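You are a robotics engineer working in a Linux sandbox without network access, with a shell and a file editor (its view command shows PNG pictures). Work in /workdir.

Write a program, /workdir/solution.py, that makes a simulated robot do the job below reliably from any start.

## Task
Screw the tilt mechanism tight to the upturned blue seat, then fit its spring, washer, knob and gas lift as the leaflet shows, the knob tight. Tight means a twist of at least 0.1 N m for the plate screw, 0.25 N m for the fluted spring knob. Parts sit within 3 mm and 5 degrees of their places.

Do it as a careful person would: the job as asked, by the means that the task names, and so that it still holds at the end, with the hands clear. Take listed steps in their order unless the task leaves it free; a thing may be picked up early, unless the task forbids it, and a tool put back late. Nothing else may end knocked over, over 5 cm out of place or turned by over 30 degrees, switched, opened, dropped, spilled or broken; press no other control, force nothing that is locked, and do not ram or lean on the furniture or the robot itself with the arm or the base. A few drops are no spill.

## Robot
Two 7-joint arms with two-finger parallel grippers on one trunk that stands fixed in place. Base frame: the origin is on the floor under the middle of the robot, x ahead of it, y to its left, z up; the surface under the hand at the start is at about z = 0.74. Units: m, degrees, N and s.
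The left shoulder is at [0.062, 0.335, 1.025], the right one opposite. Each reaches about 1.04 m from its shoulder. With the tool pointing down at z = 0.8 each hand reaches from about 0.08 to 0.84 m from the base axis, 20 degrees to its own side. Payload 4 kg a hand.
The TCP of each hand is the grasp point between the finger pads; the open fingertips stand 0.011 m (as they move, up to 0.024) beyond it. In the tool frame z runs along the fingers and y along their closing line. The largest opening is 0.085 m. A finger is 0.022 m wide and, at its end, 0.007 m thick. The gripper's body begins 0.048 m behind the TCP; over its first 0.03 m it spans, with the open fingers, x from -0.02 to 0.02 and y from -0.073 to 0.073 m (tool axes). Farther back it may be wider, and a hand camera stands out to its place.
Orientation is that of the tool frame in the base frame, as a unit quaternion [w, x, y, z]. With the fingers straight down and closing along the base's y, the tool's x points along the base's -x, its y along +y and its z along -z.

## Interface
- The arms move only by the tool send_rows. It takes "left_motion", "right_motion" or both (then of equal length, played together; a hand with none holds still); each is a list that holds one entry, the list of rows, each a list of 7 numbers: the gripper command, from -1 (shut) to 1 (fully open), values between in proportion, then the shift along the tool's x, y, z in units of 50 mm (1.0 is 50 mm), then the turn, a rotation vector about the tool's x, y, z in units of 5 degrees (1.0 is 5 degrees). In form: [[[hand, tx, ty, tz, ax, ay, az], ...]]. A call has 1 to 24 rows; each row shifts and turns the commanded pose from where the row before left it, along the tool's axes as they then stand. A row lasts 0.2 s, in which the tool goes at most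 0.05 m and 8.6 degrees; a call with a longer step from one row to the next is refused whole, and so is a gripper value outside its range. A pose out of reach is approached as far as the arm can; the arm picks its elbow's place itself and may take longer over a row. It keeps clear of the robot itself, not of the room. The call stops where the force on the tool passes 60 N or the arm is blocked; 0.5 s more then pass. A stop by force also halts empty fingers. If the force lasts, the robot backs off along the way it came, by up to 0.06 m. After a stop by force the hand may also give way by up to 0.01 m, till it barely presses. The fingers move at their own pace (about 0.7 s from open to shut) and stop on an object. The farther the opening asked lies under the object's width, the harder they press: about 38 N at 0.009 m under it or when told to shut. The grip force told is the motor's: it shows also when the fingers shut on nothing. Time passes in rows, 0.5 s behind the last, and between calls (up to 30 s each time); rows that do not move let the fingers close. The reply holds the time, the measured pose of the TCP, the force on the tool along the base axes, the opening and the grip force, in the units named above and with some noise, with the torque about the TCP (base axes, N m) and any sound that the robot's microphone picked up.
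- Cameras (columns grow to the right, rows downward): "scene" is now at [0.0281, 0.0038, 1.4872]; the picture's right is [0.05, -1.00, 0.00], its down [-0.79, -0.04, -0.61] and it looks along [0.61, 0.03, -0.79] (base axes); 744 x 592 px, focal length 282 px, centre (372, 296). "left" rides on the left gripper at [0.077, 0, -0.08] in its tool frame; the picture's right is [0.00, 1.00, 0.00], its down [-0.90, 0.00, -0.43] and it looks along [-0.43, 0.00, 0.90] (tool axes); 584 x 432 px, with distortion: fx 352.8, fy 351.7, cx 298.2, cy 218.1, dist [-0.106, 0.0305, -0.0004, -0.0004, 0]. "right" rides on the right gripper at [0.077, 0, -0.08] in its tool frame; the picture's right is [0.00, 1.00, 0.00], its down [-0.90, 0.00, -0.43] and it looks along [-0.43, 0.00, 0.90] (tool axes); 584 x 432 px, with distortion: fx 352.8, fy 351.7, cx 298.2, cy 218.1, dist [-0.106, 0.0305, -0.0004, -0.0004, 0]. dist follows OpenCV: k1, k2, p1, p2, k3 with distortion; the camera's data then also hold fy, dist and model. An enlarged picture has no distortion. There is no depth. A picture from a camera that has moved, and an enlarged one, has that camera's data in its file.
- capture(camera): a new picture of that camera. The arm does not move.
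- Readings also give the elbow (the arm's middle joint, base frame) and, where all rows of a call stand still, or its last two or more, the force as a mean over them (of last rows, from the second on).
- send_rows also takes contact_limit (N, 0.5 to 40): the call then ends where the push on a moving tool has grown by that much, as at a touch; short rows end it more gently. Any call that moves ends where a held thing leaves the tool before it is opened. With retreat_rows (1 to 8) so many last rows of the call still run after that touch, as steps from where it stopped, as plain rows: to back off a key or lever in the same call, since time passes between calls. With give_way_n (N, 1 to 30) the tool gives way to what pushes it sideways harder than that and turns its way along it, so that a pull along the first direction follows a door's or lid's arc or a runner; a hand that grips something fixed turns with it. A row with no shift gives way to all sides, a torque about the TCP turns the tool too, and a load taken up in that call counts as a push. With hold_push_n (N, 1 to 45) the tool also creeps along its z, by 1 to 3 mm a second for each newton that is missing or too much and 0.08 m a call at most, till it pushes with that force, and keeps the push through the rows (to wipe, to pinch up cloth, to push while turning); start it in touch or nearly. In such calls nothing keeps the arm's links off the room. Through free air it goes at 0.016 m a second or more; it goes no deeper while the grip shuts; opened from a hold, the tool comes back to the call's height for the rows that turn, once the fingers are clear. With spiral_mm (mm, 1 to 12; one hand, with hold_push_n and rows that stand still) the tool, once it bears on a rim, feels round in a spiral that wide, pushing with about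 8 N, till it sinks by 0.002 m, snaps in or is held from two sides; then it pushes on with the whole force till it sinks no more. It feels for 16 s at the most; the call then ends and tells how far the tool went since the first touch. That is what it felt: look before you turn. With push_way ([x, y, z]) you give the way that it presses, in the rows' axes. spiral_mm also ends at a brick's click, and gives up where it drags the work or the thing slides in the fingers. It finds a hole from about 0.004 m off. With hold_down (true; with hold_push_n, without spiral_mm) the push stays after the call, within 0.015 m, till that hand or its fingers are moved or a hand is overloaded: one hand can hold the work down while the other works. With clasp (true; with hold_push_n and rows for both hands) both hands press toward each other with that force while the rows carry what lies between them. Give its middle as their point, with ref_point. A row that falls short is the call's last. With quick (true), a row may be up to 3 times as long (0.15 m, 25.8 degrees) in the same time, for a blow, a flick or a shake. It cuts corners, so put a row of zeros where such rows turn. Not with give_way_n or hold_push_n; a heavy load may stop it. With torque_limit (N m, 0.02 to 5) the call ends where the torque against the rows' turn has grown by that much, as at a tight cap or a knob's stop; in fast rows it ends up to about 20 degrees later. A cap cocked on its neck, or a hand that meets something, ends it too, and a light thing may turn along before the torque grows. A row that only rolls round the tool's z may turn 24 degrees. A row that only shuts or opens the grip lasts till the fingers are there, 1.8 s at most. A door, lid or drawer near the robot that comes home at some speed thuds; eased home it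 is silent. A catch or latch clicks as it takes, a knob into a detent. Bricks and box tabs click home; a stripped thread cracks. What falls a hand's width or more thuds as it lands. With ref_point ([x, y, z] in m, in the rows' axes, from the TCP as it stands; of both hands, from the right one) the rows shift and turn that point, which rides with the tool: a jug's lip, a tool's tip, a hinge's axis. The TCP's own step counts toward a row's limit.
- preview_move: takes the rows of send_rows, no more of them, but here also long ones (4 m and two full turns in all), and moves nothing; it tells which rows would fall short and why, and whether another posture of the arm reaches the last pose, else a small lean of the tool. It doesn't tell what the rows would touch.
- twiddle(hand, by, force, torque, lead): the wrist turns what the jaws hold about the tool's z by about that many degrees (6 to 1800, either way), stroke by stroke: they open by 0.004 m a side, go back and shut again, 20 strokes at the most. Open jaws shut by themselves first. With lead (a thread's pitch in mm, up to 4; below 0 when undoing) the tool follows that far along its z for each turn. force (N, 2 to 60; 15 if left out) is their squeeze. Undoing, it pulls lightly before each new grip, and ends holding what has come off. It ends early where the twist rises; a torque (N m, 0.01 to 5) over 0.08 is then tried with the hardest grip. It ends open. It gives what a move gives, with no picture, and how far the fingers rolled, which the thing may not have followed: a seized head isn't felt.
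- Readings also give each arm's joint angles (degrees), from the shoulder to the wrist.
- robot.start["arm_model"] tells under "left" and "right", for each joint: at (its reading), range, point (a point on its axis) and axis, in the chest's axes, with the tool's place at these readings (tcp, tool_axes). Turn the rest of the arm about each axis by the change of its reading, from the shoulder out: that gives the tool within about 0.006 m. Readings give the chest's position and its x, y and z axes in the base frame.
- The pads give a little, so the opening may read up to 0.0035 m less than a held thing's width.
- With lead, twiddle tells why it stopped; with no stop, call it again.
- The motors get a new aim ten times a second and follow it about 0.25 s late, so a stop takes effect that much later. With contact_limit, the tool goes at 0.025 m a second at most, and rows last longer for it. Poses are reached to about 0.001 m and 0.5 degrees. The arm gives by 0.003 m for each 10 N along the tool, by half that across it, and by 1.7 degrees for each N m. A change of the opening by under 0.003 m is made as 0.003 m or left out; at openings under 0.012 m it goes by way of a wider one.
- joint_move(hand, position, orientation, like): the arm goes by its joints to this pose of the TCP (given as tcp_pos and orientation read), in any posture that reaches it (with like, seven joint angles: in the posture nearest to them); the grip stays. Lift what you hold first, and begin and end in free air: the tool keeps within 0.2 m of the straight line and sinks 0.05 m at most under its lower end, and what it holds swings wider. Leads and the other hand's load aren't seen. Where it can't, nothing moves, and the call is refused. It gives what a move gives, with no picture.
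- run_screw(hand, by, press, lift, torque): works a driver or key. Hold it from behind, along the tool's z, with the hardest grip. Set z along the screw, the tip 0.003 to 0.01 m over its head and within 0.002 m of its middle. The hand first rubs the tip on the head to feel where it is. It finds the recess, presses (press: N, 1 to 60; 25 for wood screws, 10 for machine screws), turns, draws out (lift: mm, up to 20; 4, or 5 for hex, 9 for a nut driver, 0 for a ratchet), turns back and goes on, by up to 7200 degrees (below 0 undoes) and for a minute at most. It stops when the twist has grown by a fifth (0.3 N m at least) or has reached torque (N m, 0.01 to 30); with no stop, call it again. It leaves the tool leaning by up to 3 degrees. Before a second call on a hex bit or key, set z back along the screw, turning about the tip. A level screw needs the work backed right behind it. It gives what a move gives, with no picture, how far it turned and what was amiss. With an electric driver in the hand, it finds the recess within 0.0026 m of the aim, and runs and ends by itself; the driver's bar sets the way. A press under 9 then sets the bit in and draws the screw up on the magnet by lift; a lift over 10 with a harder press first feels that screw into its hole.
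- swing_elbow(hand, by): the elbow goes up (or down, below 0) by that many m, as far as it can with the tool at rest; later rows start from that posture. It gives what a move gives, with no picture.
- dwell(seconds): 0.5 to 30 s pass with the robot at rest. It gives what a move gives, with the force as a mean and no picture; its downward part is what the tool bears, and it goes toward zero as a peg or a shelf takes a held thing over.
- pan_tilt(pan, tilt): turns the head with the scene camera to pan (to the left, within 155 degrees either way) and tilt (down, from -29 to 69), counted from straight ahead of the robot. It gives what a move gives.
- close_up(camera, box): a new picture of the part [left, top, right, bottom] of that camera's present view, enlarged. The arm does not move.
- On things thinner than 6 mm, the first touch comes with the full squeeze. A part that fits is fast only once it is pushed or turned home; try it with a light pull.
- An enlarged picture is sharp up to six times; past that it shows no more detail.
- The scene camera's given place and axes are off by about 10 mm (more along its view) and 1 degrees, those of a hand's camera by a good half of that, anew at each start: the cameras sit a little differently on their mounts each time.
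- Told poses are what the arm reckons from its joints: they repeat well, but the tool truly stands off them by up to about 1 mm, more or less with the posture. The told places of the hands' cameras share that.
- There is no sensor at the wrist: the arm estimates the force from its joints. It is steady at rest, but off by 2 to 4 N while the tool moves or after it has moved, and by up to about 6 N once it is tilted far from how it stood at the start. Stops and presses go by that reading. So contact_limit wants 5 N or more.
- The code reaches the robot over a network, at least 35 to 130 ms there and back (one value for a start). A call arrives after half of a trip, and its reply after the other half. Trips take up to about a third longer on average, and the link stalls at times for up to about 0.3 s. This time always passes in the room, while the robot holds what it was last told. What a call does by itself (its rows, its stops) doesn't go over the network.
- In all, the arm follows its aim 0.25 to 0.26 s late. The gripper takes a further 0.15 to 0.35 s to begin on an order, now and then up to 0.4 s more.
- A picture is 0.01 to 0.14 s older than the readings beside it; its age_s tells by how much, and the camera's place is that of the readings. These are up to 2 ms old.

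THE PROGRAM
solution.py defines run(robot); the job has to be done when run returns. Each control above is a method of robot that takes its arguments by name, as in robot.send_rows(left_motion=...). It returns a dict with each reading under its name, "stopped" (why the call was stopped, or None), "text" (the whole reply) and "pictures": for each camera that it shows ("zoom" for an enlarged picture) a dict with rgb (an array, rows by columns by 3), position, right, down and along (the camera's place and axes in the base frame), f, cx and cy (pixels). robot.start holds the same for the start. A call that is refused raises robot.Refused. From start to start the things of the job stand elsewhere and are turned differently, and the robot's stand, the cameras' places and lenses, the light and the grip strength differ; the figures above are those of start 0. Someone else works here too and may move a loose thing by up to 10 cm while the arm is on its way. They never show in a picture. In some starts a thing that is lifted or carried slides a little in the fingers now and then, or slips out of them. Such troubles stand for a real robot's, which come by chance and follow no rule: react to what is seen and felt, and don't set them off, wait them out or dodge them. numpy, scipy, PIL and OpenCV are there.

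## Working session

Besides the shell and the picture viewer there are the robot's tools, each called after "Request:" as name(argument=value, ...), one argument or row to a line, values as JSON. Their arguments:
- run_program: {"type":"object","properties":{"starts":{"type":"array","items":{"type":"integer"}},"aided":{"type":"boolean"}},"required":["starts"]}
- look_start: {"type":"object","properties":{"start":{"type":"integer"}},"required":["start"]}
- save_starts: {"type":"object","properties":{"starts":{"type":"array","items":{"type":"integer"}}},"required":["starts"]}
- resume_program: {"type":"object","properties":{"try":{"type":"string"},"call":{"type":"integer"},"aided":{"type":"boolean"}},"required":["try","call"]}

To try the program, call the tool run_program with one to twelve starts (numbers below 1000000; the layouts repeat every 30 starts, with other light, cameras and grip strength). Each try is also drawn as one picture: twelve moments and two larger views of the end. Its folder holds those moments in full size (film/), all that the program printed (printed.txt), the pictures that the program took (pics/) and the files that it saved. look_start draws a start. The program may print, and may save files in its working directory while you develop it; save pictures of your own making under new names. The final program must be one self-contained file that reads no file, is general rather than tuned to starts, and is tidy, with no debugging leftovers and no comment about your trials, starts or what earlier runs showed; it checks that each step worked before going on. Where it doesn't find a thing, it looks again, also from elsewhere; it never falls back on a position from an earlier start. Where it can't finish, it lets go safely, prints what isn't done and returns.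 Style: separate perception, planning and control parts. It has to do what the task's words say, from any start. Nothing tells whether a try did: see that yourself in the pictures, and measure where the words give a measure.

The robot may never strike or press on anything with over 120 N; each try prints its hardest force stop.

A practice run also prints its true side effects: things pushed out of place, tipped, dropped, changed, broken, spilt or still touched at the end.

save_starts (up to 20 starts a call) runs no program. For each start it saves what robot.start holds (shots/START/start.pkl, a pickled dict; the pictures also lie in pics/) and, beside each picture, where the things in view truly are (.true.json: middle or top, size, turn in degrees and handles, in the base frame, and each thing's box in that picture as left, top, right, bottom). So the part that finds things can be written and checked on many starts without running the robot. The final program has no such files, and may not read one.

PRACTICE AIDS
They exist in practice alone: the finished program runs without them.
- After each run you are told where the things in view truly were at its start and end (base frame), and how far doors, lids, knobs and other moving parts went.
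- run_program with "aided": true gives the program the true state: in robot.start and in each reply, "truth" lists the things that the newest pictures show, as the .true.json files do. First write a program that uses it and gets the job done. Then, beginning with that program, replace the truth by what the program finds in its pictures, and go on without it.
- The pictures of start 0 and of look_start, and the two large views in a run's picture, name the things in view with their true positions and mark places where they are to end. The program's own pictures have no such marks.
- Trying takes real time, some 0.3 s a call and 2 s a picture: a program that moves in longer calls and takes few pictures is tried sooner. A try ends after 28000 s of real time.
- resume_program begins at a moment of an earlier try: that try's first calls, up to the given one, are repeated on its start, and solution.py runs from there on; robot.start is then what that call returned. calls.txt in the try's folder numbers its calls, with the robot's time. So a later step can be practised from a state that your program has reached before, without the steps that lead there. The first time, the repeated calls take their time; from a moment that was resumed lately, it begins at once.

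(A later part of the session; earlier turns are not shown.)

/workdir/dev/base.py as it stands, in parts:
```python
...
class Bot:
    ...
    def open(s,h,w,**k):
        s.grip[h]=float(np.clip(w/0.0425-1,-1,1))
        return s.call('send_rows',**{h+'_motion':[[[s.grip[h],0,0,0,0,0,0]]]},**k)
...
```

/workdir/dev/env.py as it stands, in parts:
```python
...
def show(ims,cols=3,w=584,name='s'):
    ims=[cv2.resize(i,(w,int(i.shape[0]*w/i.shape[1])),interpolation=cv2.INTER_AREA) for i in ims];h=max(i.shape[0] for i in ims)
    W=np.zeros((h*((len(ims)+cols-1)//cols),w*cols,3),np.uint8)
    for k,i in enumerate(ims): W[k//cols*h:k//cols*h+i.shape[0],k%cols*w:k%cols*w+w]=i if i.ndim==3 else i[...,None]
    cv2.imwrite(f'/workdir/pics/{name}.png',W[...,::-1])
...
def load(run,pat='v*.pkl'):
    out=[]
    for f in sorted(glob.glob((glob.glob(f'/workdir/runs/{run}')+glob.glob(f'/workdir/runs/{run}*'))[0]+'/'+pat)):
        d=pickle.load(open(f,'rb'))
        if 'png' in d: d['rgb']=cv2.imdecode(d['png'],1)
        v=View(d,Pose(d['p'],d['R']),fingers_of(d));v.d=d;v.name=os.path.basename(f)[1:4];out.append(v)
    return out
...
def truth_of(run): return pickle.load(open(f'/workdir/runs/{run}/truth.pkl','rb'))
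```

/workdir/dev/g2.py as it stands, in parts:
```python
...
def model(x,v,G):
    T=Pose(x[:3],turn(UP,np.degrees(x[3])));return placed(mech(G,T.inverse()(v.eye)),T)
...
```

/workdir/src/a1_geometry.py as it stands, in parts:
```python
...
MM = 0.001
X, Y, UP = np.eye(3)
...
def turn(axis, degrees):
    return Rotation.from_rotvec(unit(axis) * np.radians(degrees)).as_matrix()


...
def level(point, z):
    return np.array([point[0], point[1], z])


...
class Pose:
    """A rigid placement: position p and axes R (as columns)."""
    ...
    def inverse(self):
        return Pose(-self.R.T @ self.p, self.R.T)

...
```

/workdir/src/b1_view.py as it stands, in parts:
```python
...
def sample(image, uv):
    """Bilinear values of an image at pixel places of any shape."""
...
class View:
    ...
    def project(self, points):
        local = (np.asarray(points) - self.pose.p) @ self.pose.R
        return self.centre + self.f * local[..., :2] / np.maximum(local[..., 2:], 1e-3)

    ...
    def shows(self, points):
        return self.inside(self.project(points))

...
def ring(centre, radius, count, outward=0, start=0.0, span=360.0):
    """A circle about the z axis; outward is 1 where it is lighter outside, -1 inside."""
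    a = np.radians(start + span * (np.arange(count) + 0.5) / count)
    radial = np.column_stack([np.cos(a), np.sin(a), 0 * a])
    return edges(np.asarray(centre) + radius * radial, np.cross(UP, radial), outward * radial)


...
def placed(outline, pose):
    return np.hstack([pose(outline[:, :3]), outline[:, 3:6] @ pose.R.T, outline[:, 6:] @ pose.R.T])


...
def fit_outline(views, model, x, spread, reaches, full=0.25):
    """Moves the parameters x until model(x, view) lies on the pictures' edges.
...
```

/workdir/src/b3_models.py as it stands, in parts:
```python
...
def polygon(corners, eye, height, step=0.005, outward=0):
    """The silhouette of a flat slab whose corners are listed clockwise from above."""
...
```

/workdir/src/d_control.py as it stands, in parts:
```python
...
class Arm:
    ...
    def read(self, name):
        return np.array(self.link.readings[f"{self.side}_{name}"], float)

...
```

View /workdir/pics/s.png

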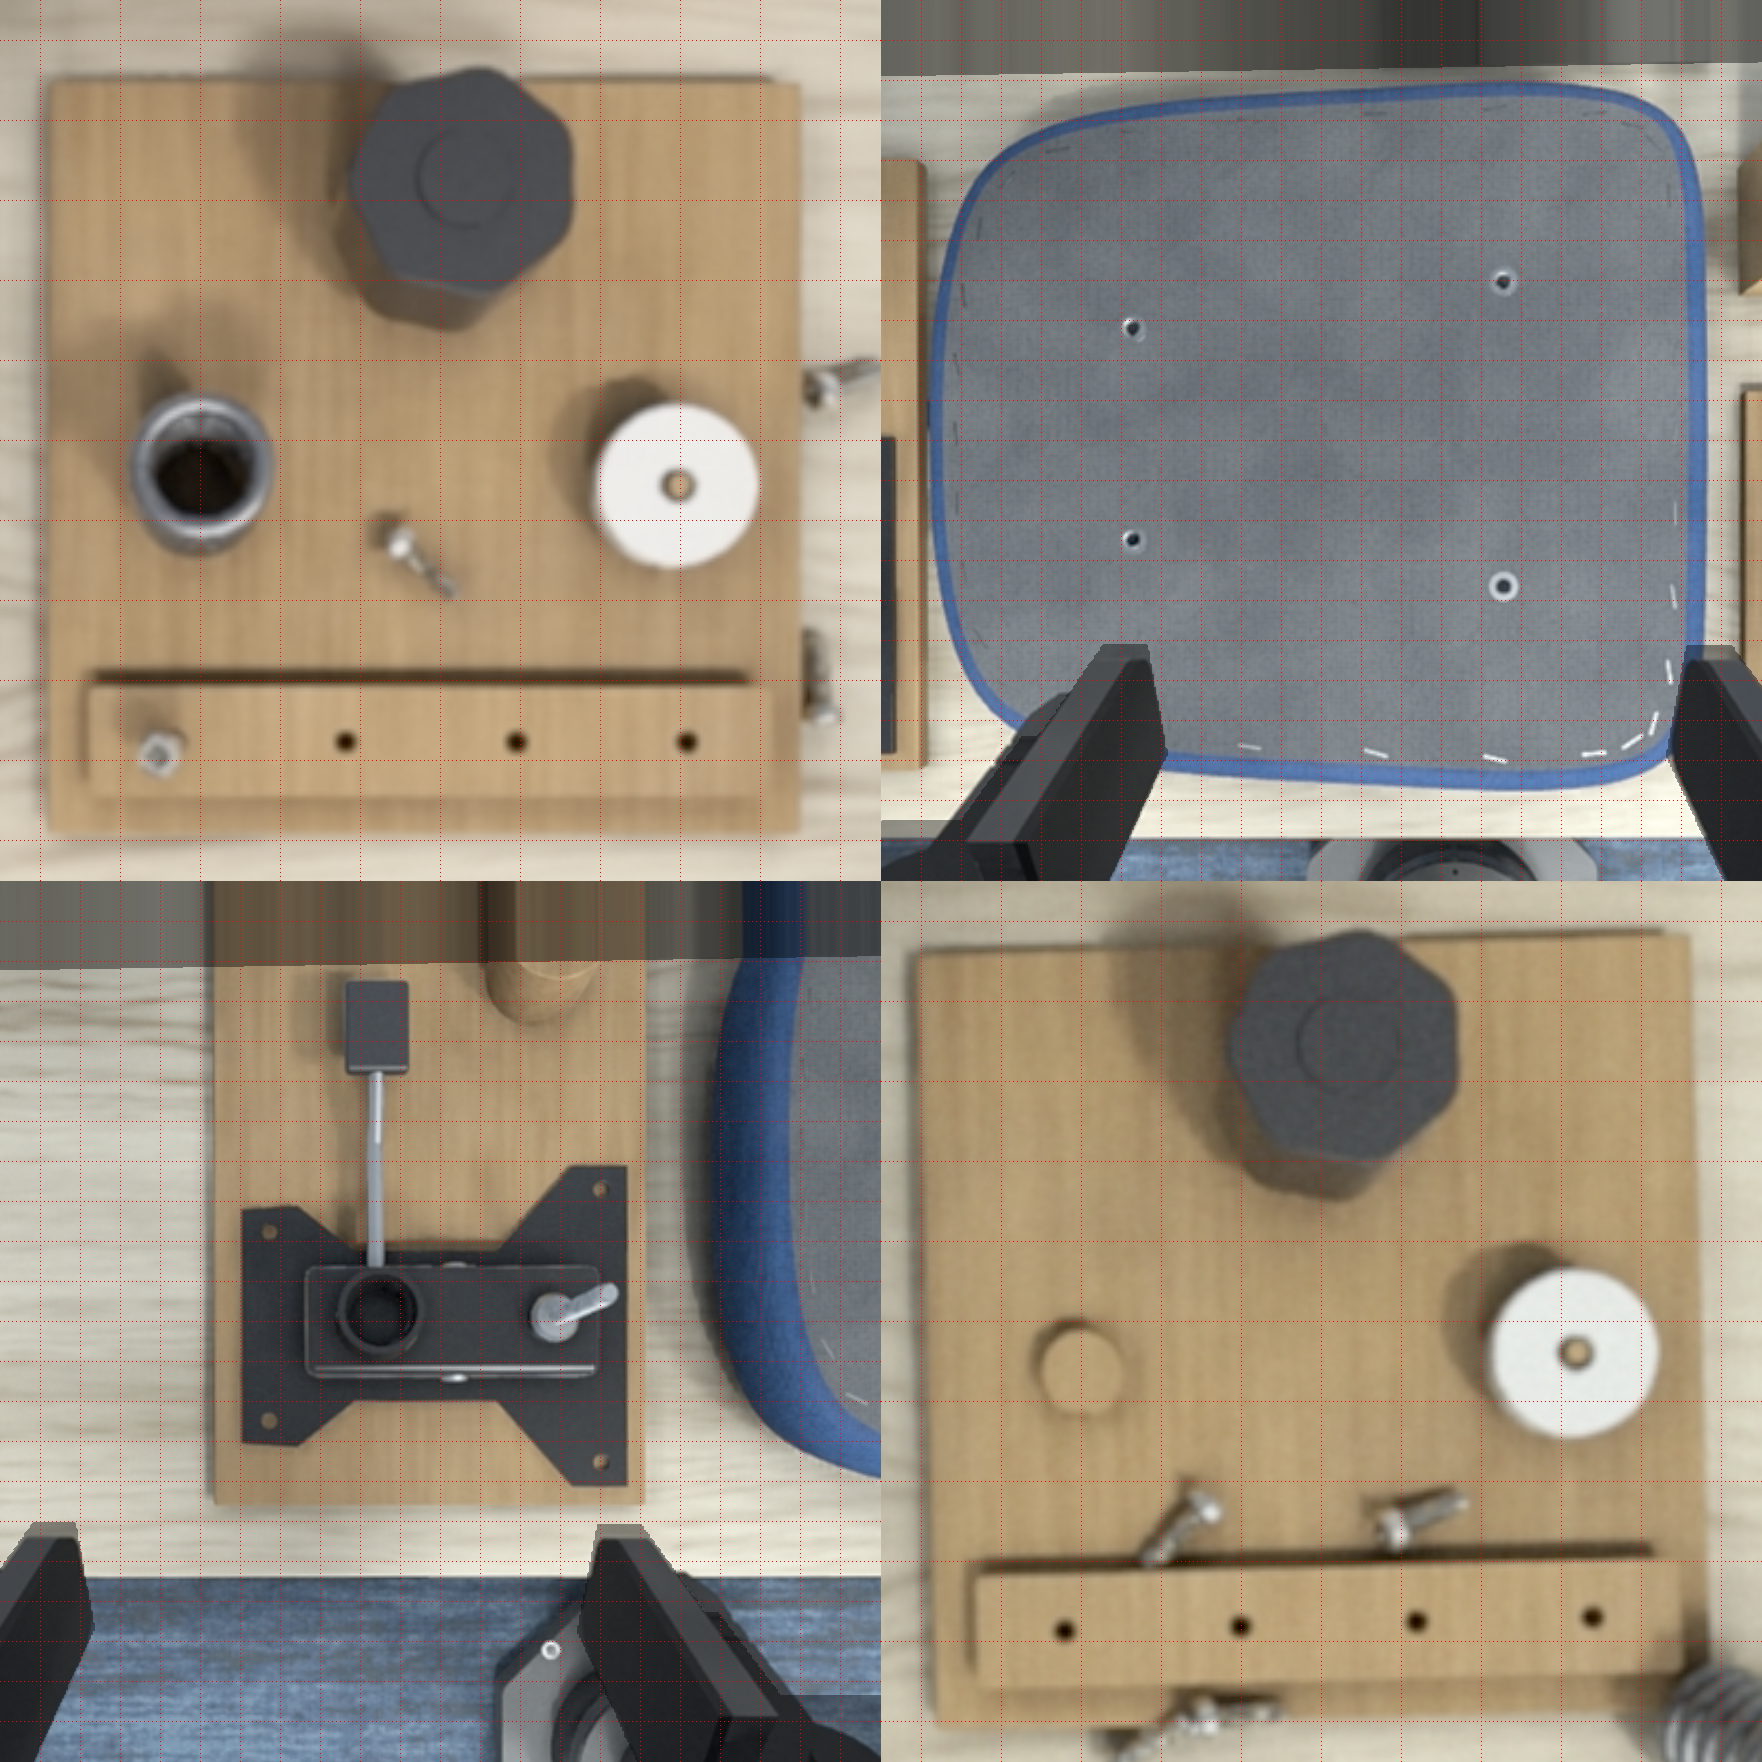

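```bash
cd /workdir && cat > /tmp/t.py <<'E'
exec(open('/workdir/dev/env.py').read())
for s in (13,25,9,28):
    V=load(f'022_start{s}');T=truth_of(f'022_start{s}');S=[v for v in V if v.d['tag']=='survey']
    t=T['knob board'][0];B=Pose(level(t['centre'],0.749),turn(UP,t['yaw']+90))
    def fit(model,x0,sp,views=S,re=(3,2,1.2,1)):
        x,q=fit_outline(views,lambda x,v:placed(model(x*MM,B.inverse()(v.eye)),B),np.array(x0,float),sp,np.array(re)*MM);return np.r_[x.round(1),round(q,2)]
    print(s,'holes',fit(lambda x,e:np.vstack([ring([x[0],x[1]+k*x[4],x[2]],x[3],12,1) for k in(-1.5,-.5,.5,1.5)]),[-75,0,9,3.3,44],[3,3,5,1,1]))
    print(' board',fit(lambda x,e:polygon(np.array([[1,1],[1,-1],[-1,-1],[-1,1]])*x[3]+x[:2],e-x[2]*UP,0.009,.01)+np.r_[0,0,x[2],np.zeros(6)],[0,0,-9,100],[3,3,3,2]))
    print(' washer',fit(lambda x,e:np.vstack([ring(x[:3],x[3],30),ring(x[:3],x[4],12)]),[-10,-60,17,20,4.5],[3,3,3,1,1],[v for v in V if v.d['tag']=='spring washer'],(3,2,1,.5)))
    if s in(13,28): print(' peg',fit(lambda x,e:ring(x[:3],x[3],20),[-10,60,10,10.5],[3,3,6,2]))
    print(' knob',fit(lambda x,e:np.vstack([ring(x[:3],x[3],42),ring(x[:3],x[4],20)]),[55,0,45,26,11.3],[3,3,3,1,1],[v for v in V if 'knob' in v.d['tag']],(3,2,1.5,1)))
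    if s in(9,25): print(' spring',fit(lambda x,e:np.vstack([ring(x[:3],x[3],30),ring(x[:3],x[4],20)]),[-10,60,40,17.5,12.5],[3,3,3,1,1],[v for v in V if 'tilt spring' in v.d['tag']],(3,2,1,.6)))
ims=[]
def side(v,o,u,w,half,pitch):
    t=np.arange(-half,half+1e-9,pitch);pl=o+t[None,:,None]*u+t[::-1,None,None]*w
    im=np.ascontiguousarray((255*(sample(v.rgb,v.project(pl))/255)**.6).astype(np.uint8));n=len(t)
    for k in np.arange(-0.2,0.21,0.01):
        i=int(round(n//2+k/pitch))
        if 0<=i<n: im[i,::4]=(255,0,0);im[::4,i]=(255,0,0)
    return im
V=load('022_start3')
v=[v for v in V if v.d['tag']=='driver'][0];ims.append(side(v,np.array([0.7565,-0.248,0.746+0.12]),-Y,UP,0.11,0.0003))
v=[v for v in V if v.d['tag']=='lift'][0];ims.append(side(v,np.array([0.753,0.314,0.749+0.12]),-Y,UP,0.11,0.0003))
v=[v for v in V if 'knob' in v.d['tag']][0];ims.append(side(v,np.array([0.651,-0.446,0.766]),-Y,X,0.04,0.0001))
V=load('016');ims.append(side(V[5],np.array([0.7565,-0.248,0.826+0.06]),-Y,UP,0.07,0.0002));ims.append(side(V[6],np.array([0.7565,-0.248,0.826+0.01]),-Y,UP,0.02,0.00005))
V=load('022_start28');v=[v for v in V if v.d['tag']=='plate screw'][0];c=np.array(v.d['point']);ims.append(side(v,c,-Y,X,0.02,0.00005))
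show(ims,3,640)
E
python3 /tmp/t.py
```

```text
13 holes [-75.7    0.8    7.4    2.    44.     0.98]Traceback (most recent call last):
  File "/tmp/t.py", line 8, in <module>
    print(' board',fit(lambda x,e:polygon(np.array([[1,1],[1,-1],[-1,-1],[-1,1]])*x[3]+x[:2],e-x[2]*UP,0.009,.01)+np.r_[0,0,x[2],np.zeros(6)],[0,0,-9,100],[3,3,3,2]))
                   ~~~^^^^^^^^^^^^^^^^^^^^^^^^^^^^^^^^^^^^^^^^^^^^^^^^^^^^^^^^^^^^^^^^^^^^^^^^^^^^^^^^^^^^^^^^^^^^^^^^^^^^^^^^^^^^^^^^^^^^^^^^^^^^^^^^^^^^^^^^^^^^^^^
  File "/tmp/t.py", line 6, in fit
    x,q=fit_outline(views,lambda x,v:placed(model(x*MM,B.inverse()(v.eye)),B),np.array(x0,float),sp,np.array(re)*MM);return np.r_[x.round(1),round(q,2)]
        ~~~~~~~~~~~^^^^^^^^^^^^^^^^^^^^^^^^^^^^^^^^^^^^^^^^^^^^^^^^^^^^^^^^^^^^^^^^^^^^^^^^^^^^^^^^^^^^^^^^^^^^^^^^^
  File "/workdir/src/b1_view.py", line 174, in fit_outline
    miss = np.concatenate(misses(x))
                          ~~~~~~^^^
  File "/workdir/src/b1_view.py", line 169, in misses
    return [((view.project(model(x, view)[:, :3]) - uv) * normal).sum(1) / (0.25 * width)
              ~~~~~~~~~~~~~~~~~~~~~~~~~~~~~~~~~~~~^~~~
ValueError: operands could not be broadcast together with shapes (80,2) (84,2) 
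```

View /workdir/pics/s.png

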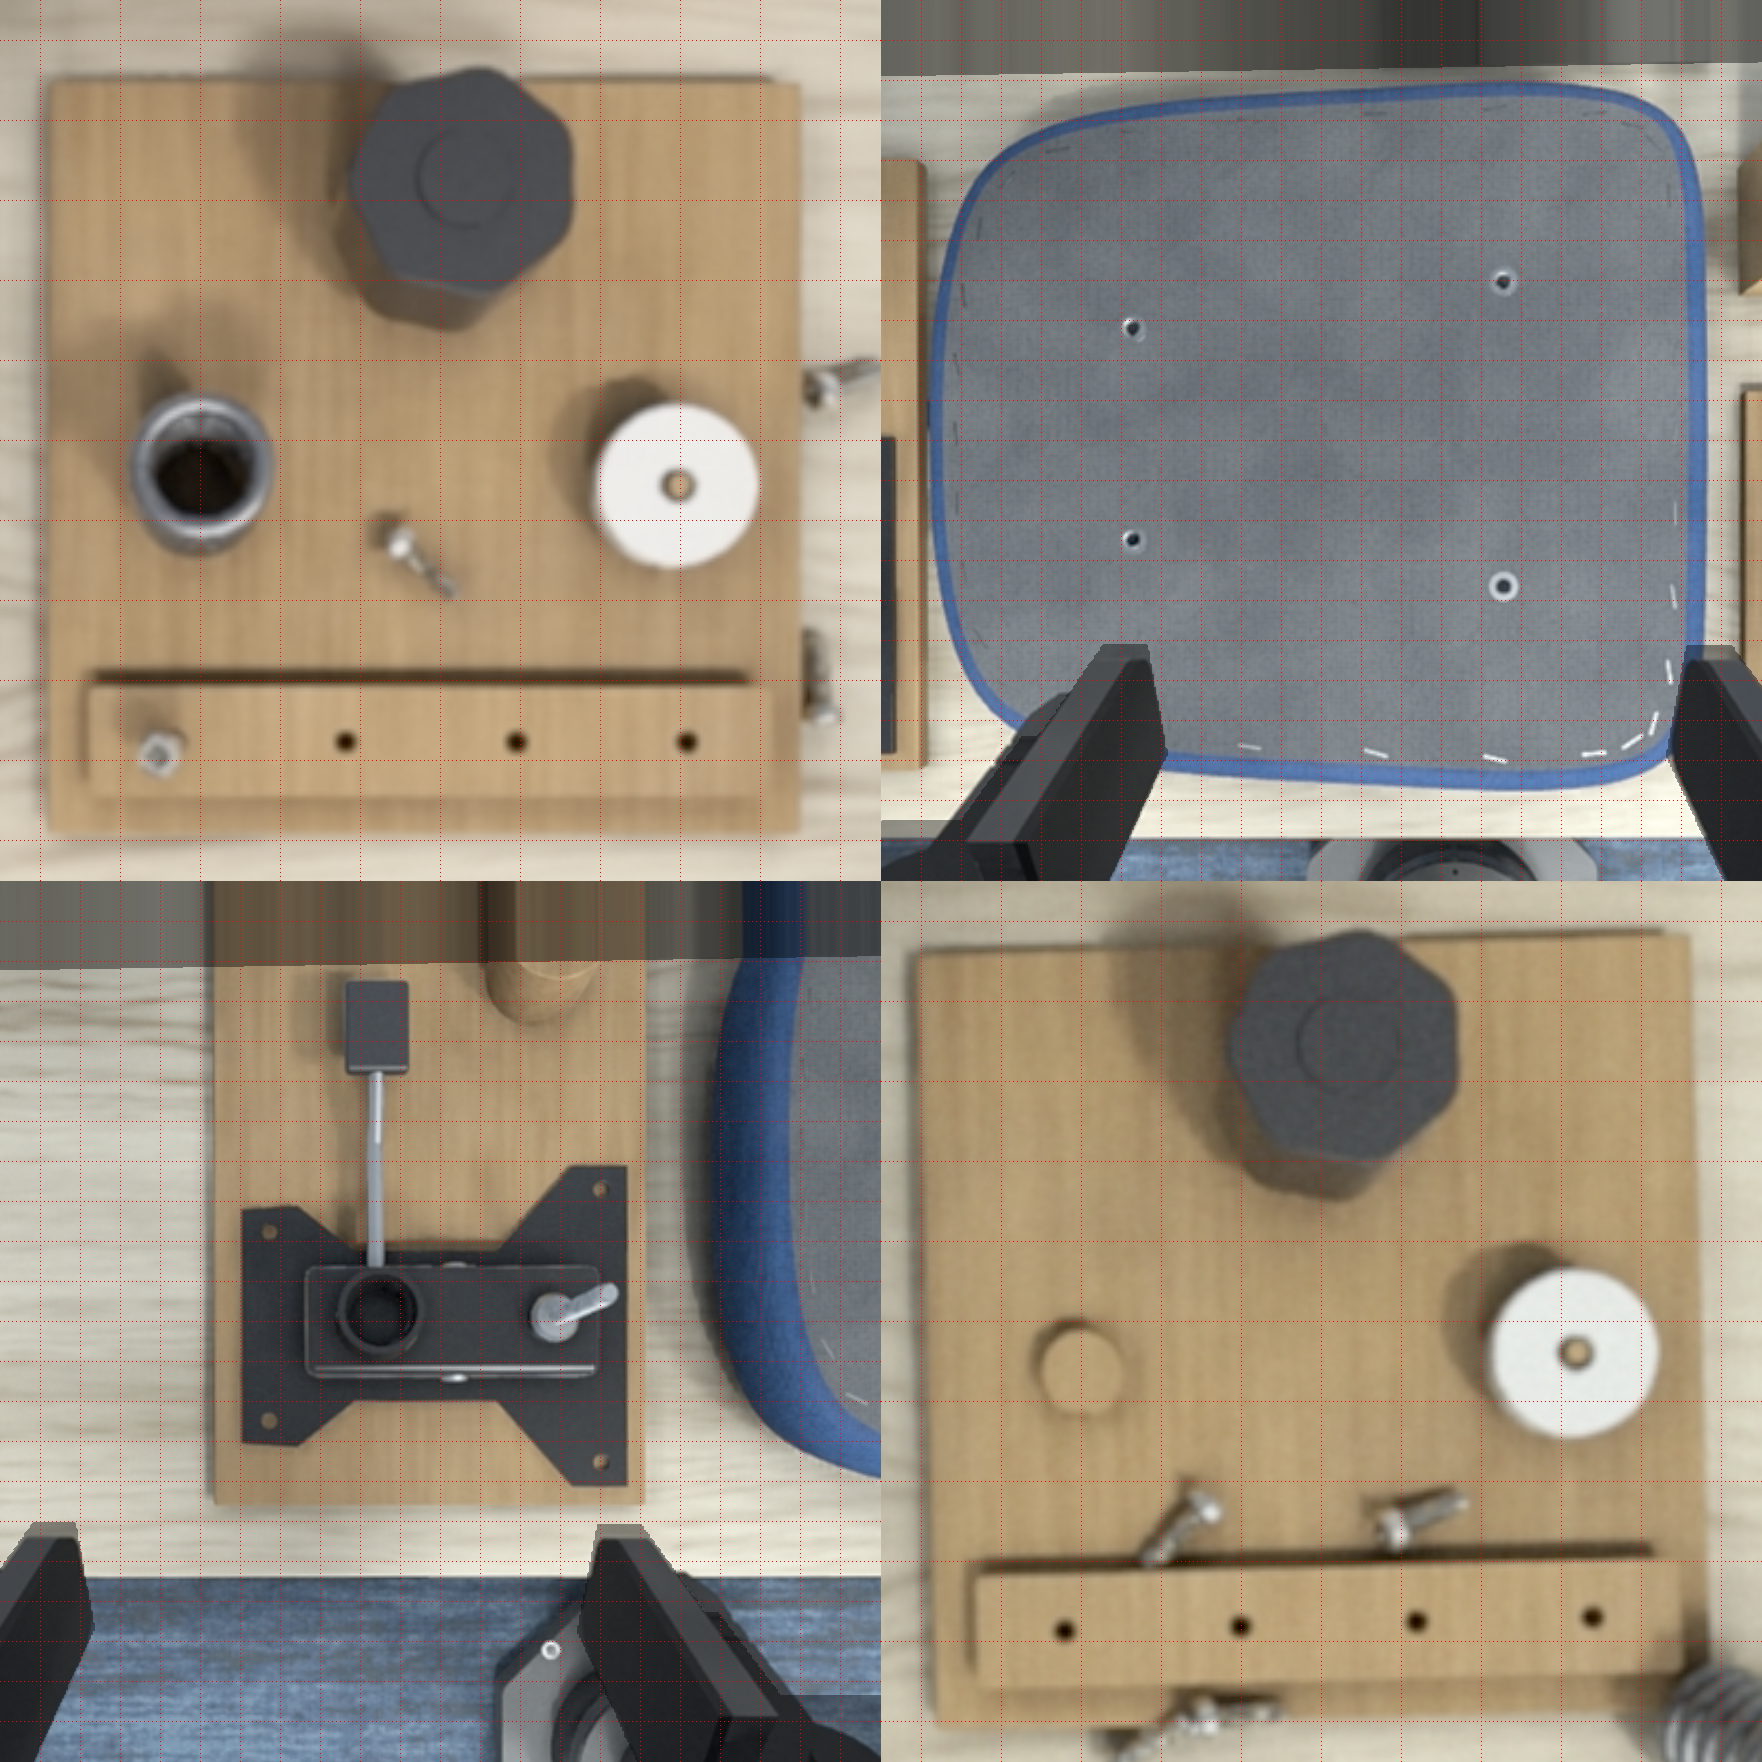

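```bash
cd /workdir && sed -i 's/0.009,.01)+np.r_/0.009,.013)+np.r_/' /tmp/t.py && python3 /tmp/t.py
```

```text
13 holes [-75.7    0.8    7.4    2.    44.     0.98]
 board [-0.2   0.2  -9.9  99.8   0.66]
 washer [-10.9  -59.7   15.8   20.1    4.3    0.98]
 peg [-10.    60.3    5.5   10.1    0.92]
 knob [54.8  -0.4  43.7  25.8  11.1   0.54]
25 holes [-75.6   -0.1    7.2    2.    44.1    0.75]
 board [ -0.2    0.   -10.9  100.1    0.87]
 washer [-10.5 -60.3  16.2  20.2   4.3   0.9]
 knob [54.7 -0.2 42.5 26.  11.3  0.5]
 spring [-9.9  59.9  40.5  16.7  12.6   0.59]
9 holes [-77.2   0.5   7.1   2.1  44.1   1. ]
 board [ -1.9    0.8  -10.6   99.9    0.78]
 washer [-10.7  -59.6   15.8   20.     4.3    0.93]
 knob [54.4   0.1  44.5  25.6  11.    0.53]
 spring [-10.3   60.6   40.2   16.6   12.5    0.64]
28 holes [-77.8   0.3   6.5   2.1  44.1   1. ]
 board [ -2.5    0.5  -11.8  100.     0.82]
 washer [-11.8  -59.6   15.4   20.     4.3    0.96]
 peg [-11.7  60.1  11.7  10.9   0.4]
 knob [53.1   0.5  43.   25.7  10.7   0.51]
```

View /workdir/pics/s.png

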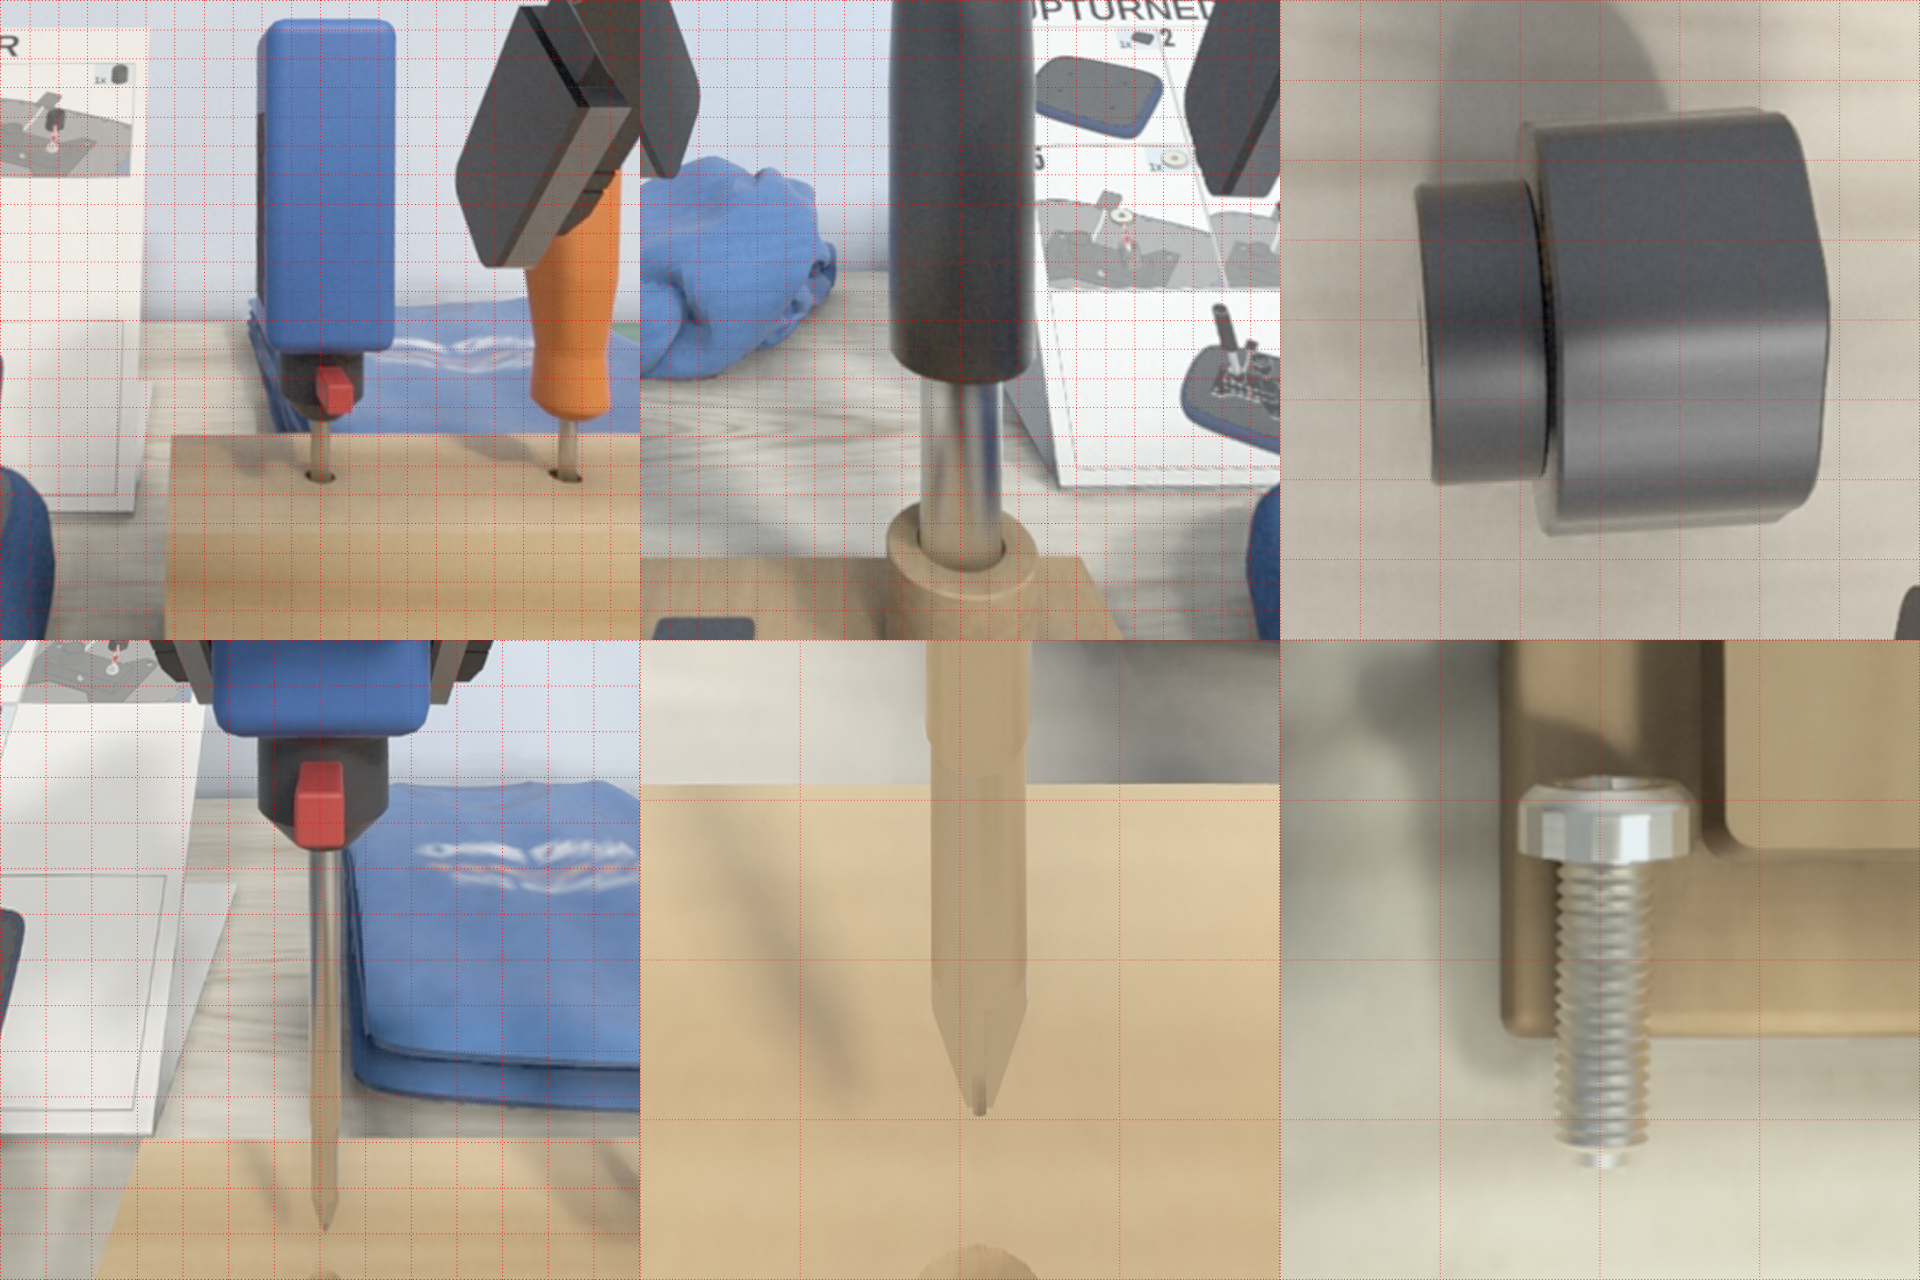

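```bash
cd /workdir && cat > /tmp/t.py <<'E'
exec(open('/workdir/dev/env.py').read())
np.set_printoptions(precision=2)
R={}
for s in (0,3,7,9,13,19,20,23,25,28):
    V=load(f'022_start{s}');T=truth_of(f'022_start{s}');g=lambda n:np.array(T[n][0]['centre'])
    seat=level(g('blue task seat'),0.795);kb=level(g('knob board'),0.749);mech=level(g('small tilt mechanism')-[.04,0,0],0.752)
    pts=dict(seat=seat+[-.05,-.1,0],rim=seat+[-.174,-.08,-.025],board=kb+[.02,.02,0],table=kb+[0.05,-.15,-.009],plate=mech+[-.045,-.078,0],lift=g('short gas lift')+[0,0,.05],driver=g('electric cross screwdriver')+[-.02,0,0],knob=g('fluted spring knob')+[0,0,.02],washer=g('spring washer')+[0.012,0,.004],spring=g('tilt spring'),block=g('tool block')+[-.035,0,0],floor=np.array([0.6,-0.2,0]))
    for tag,v in [('scene',V[1])]+[('hand',v) for v in V if v.d['tag'] in('survey','mech','seat')]:
        ref=np.percentile(v.tone[...,0],90);w=np.median(v.tone[v.tone[...,0]>ref],0)
        t=cv2.medianBlur(v.tone,5)
        for k,p in pts.items():
            if v.shows(p): R.setdefault((tag,k),[]).append(sample(t,v.project(p))-[ref,0,0])
for k,a in sorted(R.items()): print(k,len(a),*[np.percentile(np.array(a)[:,i],[5,50,95]) for i in range(3)])
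E
python3 /tmp/t.py
```

```text
('hand', 'block') 20 [-0.49 -0.21  0.02] [-0.74 -0.62 -0.49] [0.07 0.09 0.12]
('hand', 'board') 40 [-0.72 -0.51 -0.21] [-0.67 -0.57 -0.49] [0.05 0.07 0.1 ]
('hand', 'floor') 70 [-1.44 -0.51 -0.36] [-0.62 -0.07  0.74] [-0.02  0.02  0.09]
('hand', 'knob') 39 [-1.43 -1.22 -0.9 ] [-0.03  0.07  0.14] [-0.04 -0.01  0.01]
('hand', 'plate') 40 [-1.41 -1.3  -1.2 ] [-0.07  0.05  0.18] [-0.03 -0.    0.01]
('hand', 'rim') 32 [-1.06 -0.55 -0.2 ] [-0.14  0.71  0.84] [-0.07 -0.04  0.02]
('hand', 'seat') 40 [-1.02 -0.74 -0.43] [-0.06  0.06  0.15] [-0.02  0.    0.02]
('hand', 'spring') 41 [-2.51 -2.28 -0.59] [-0.4  -0.18  0.11] [-0.03 -0.    0.02]
('hand', 'table') 30 [-0.35  0.04  0.07] [-0.19 -0.15 -0.12] [0.01 0.03 0.05]
('hand', 'washer') 30 [0.05 0.15 0.21] [-0.07 -0.05  0.06] [-0.    0.02  0.03]
('scene', 'block') 10 [-0.67 -0.55 -0.4 ] [-0.78 -0.63 -0.52] [0.07 0.09 0.11]
('scene', 'board') 10 [-0.82 -0.63 -0.42] [-0.71 -0.57 -0.23] [0.   0.07 0.09]
('scene', 'driver') 10 [-0.97 -0.86 -0.71] [0.74 0.99 1.09] [-0.06 -0.05  0.  ]
('scene', 'floor') 7 [-1.05 -0.97 -0.88] [0.25 0.38 0.43] [-0.01 -0.    0.01]
('scene', 'knob') 10 [-1.59 -1.26 -0.19] [-0.44 -0.02  0.12] [-0.04 -0.    0.05]
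('scene', 'lift') 10 [-1.81 -1.68 -1.06] [-0.18 -0.03  0.06] [-0.03 -0.    0.02]
('scene', 'plate') 10 [-1.93 -1.65 -1.47] [-0.06  0.08  0.14] [-0.02 -0.01  0.02]
('scene', 'rim') 10 [-1.14 -1.08 -0.68] [-0.03  0.76  0.91] [-0.05 -0.03  0.03]
('scene', 'seat') 10 [-1.   -0.78 -0.73] [-0.08  0.06  0.13] [-0.01 -0.    0.01]
('scene', 'spring') 10 [-1.09 -0.8  -0.36] [-0.54 -0.11  0.05] [-0.02  0.01  0.06]
('scene', 'table') 8 [-0.44 -0.01  0.06] [-0.27 -0.15 -0.12] [0.01 0.03 0.05]
('scene', 'washer') 10 [-0.54 -0.04  0.13] [-0.72 -0.09 -0.01] [0.   0.02 0.08]
numpy/_core/fromnumeric.py:3860: RuntimeWarning: Mean of empty slice.
  return _methods._mean(a, axis=axis, dtype=dtype,
numpy/_core/_methods.py:136: RuntimeWarning: invalid value encountered in divide
  ret = um.true_divide(
```

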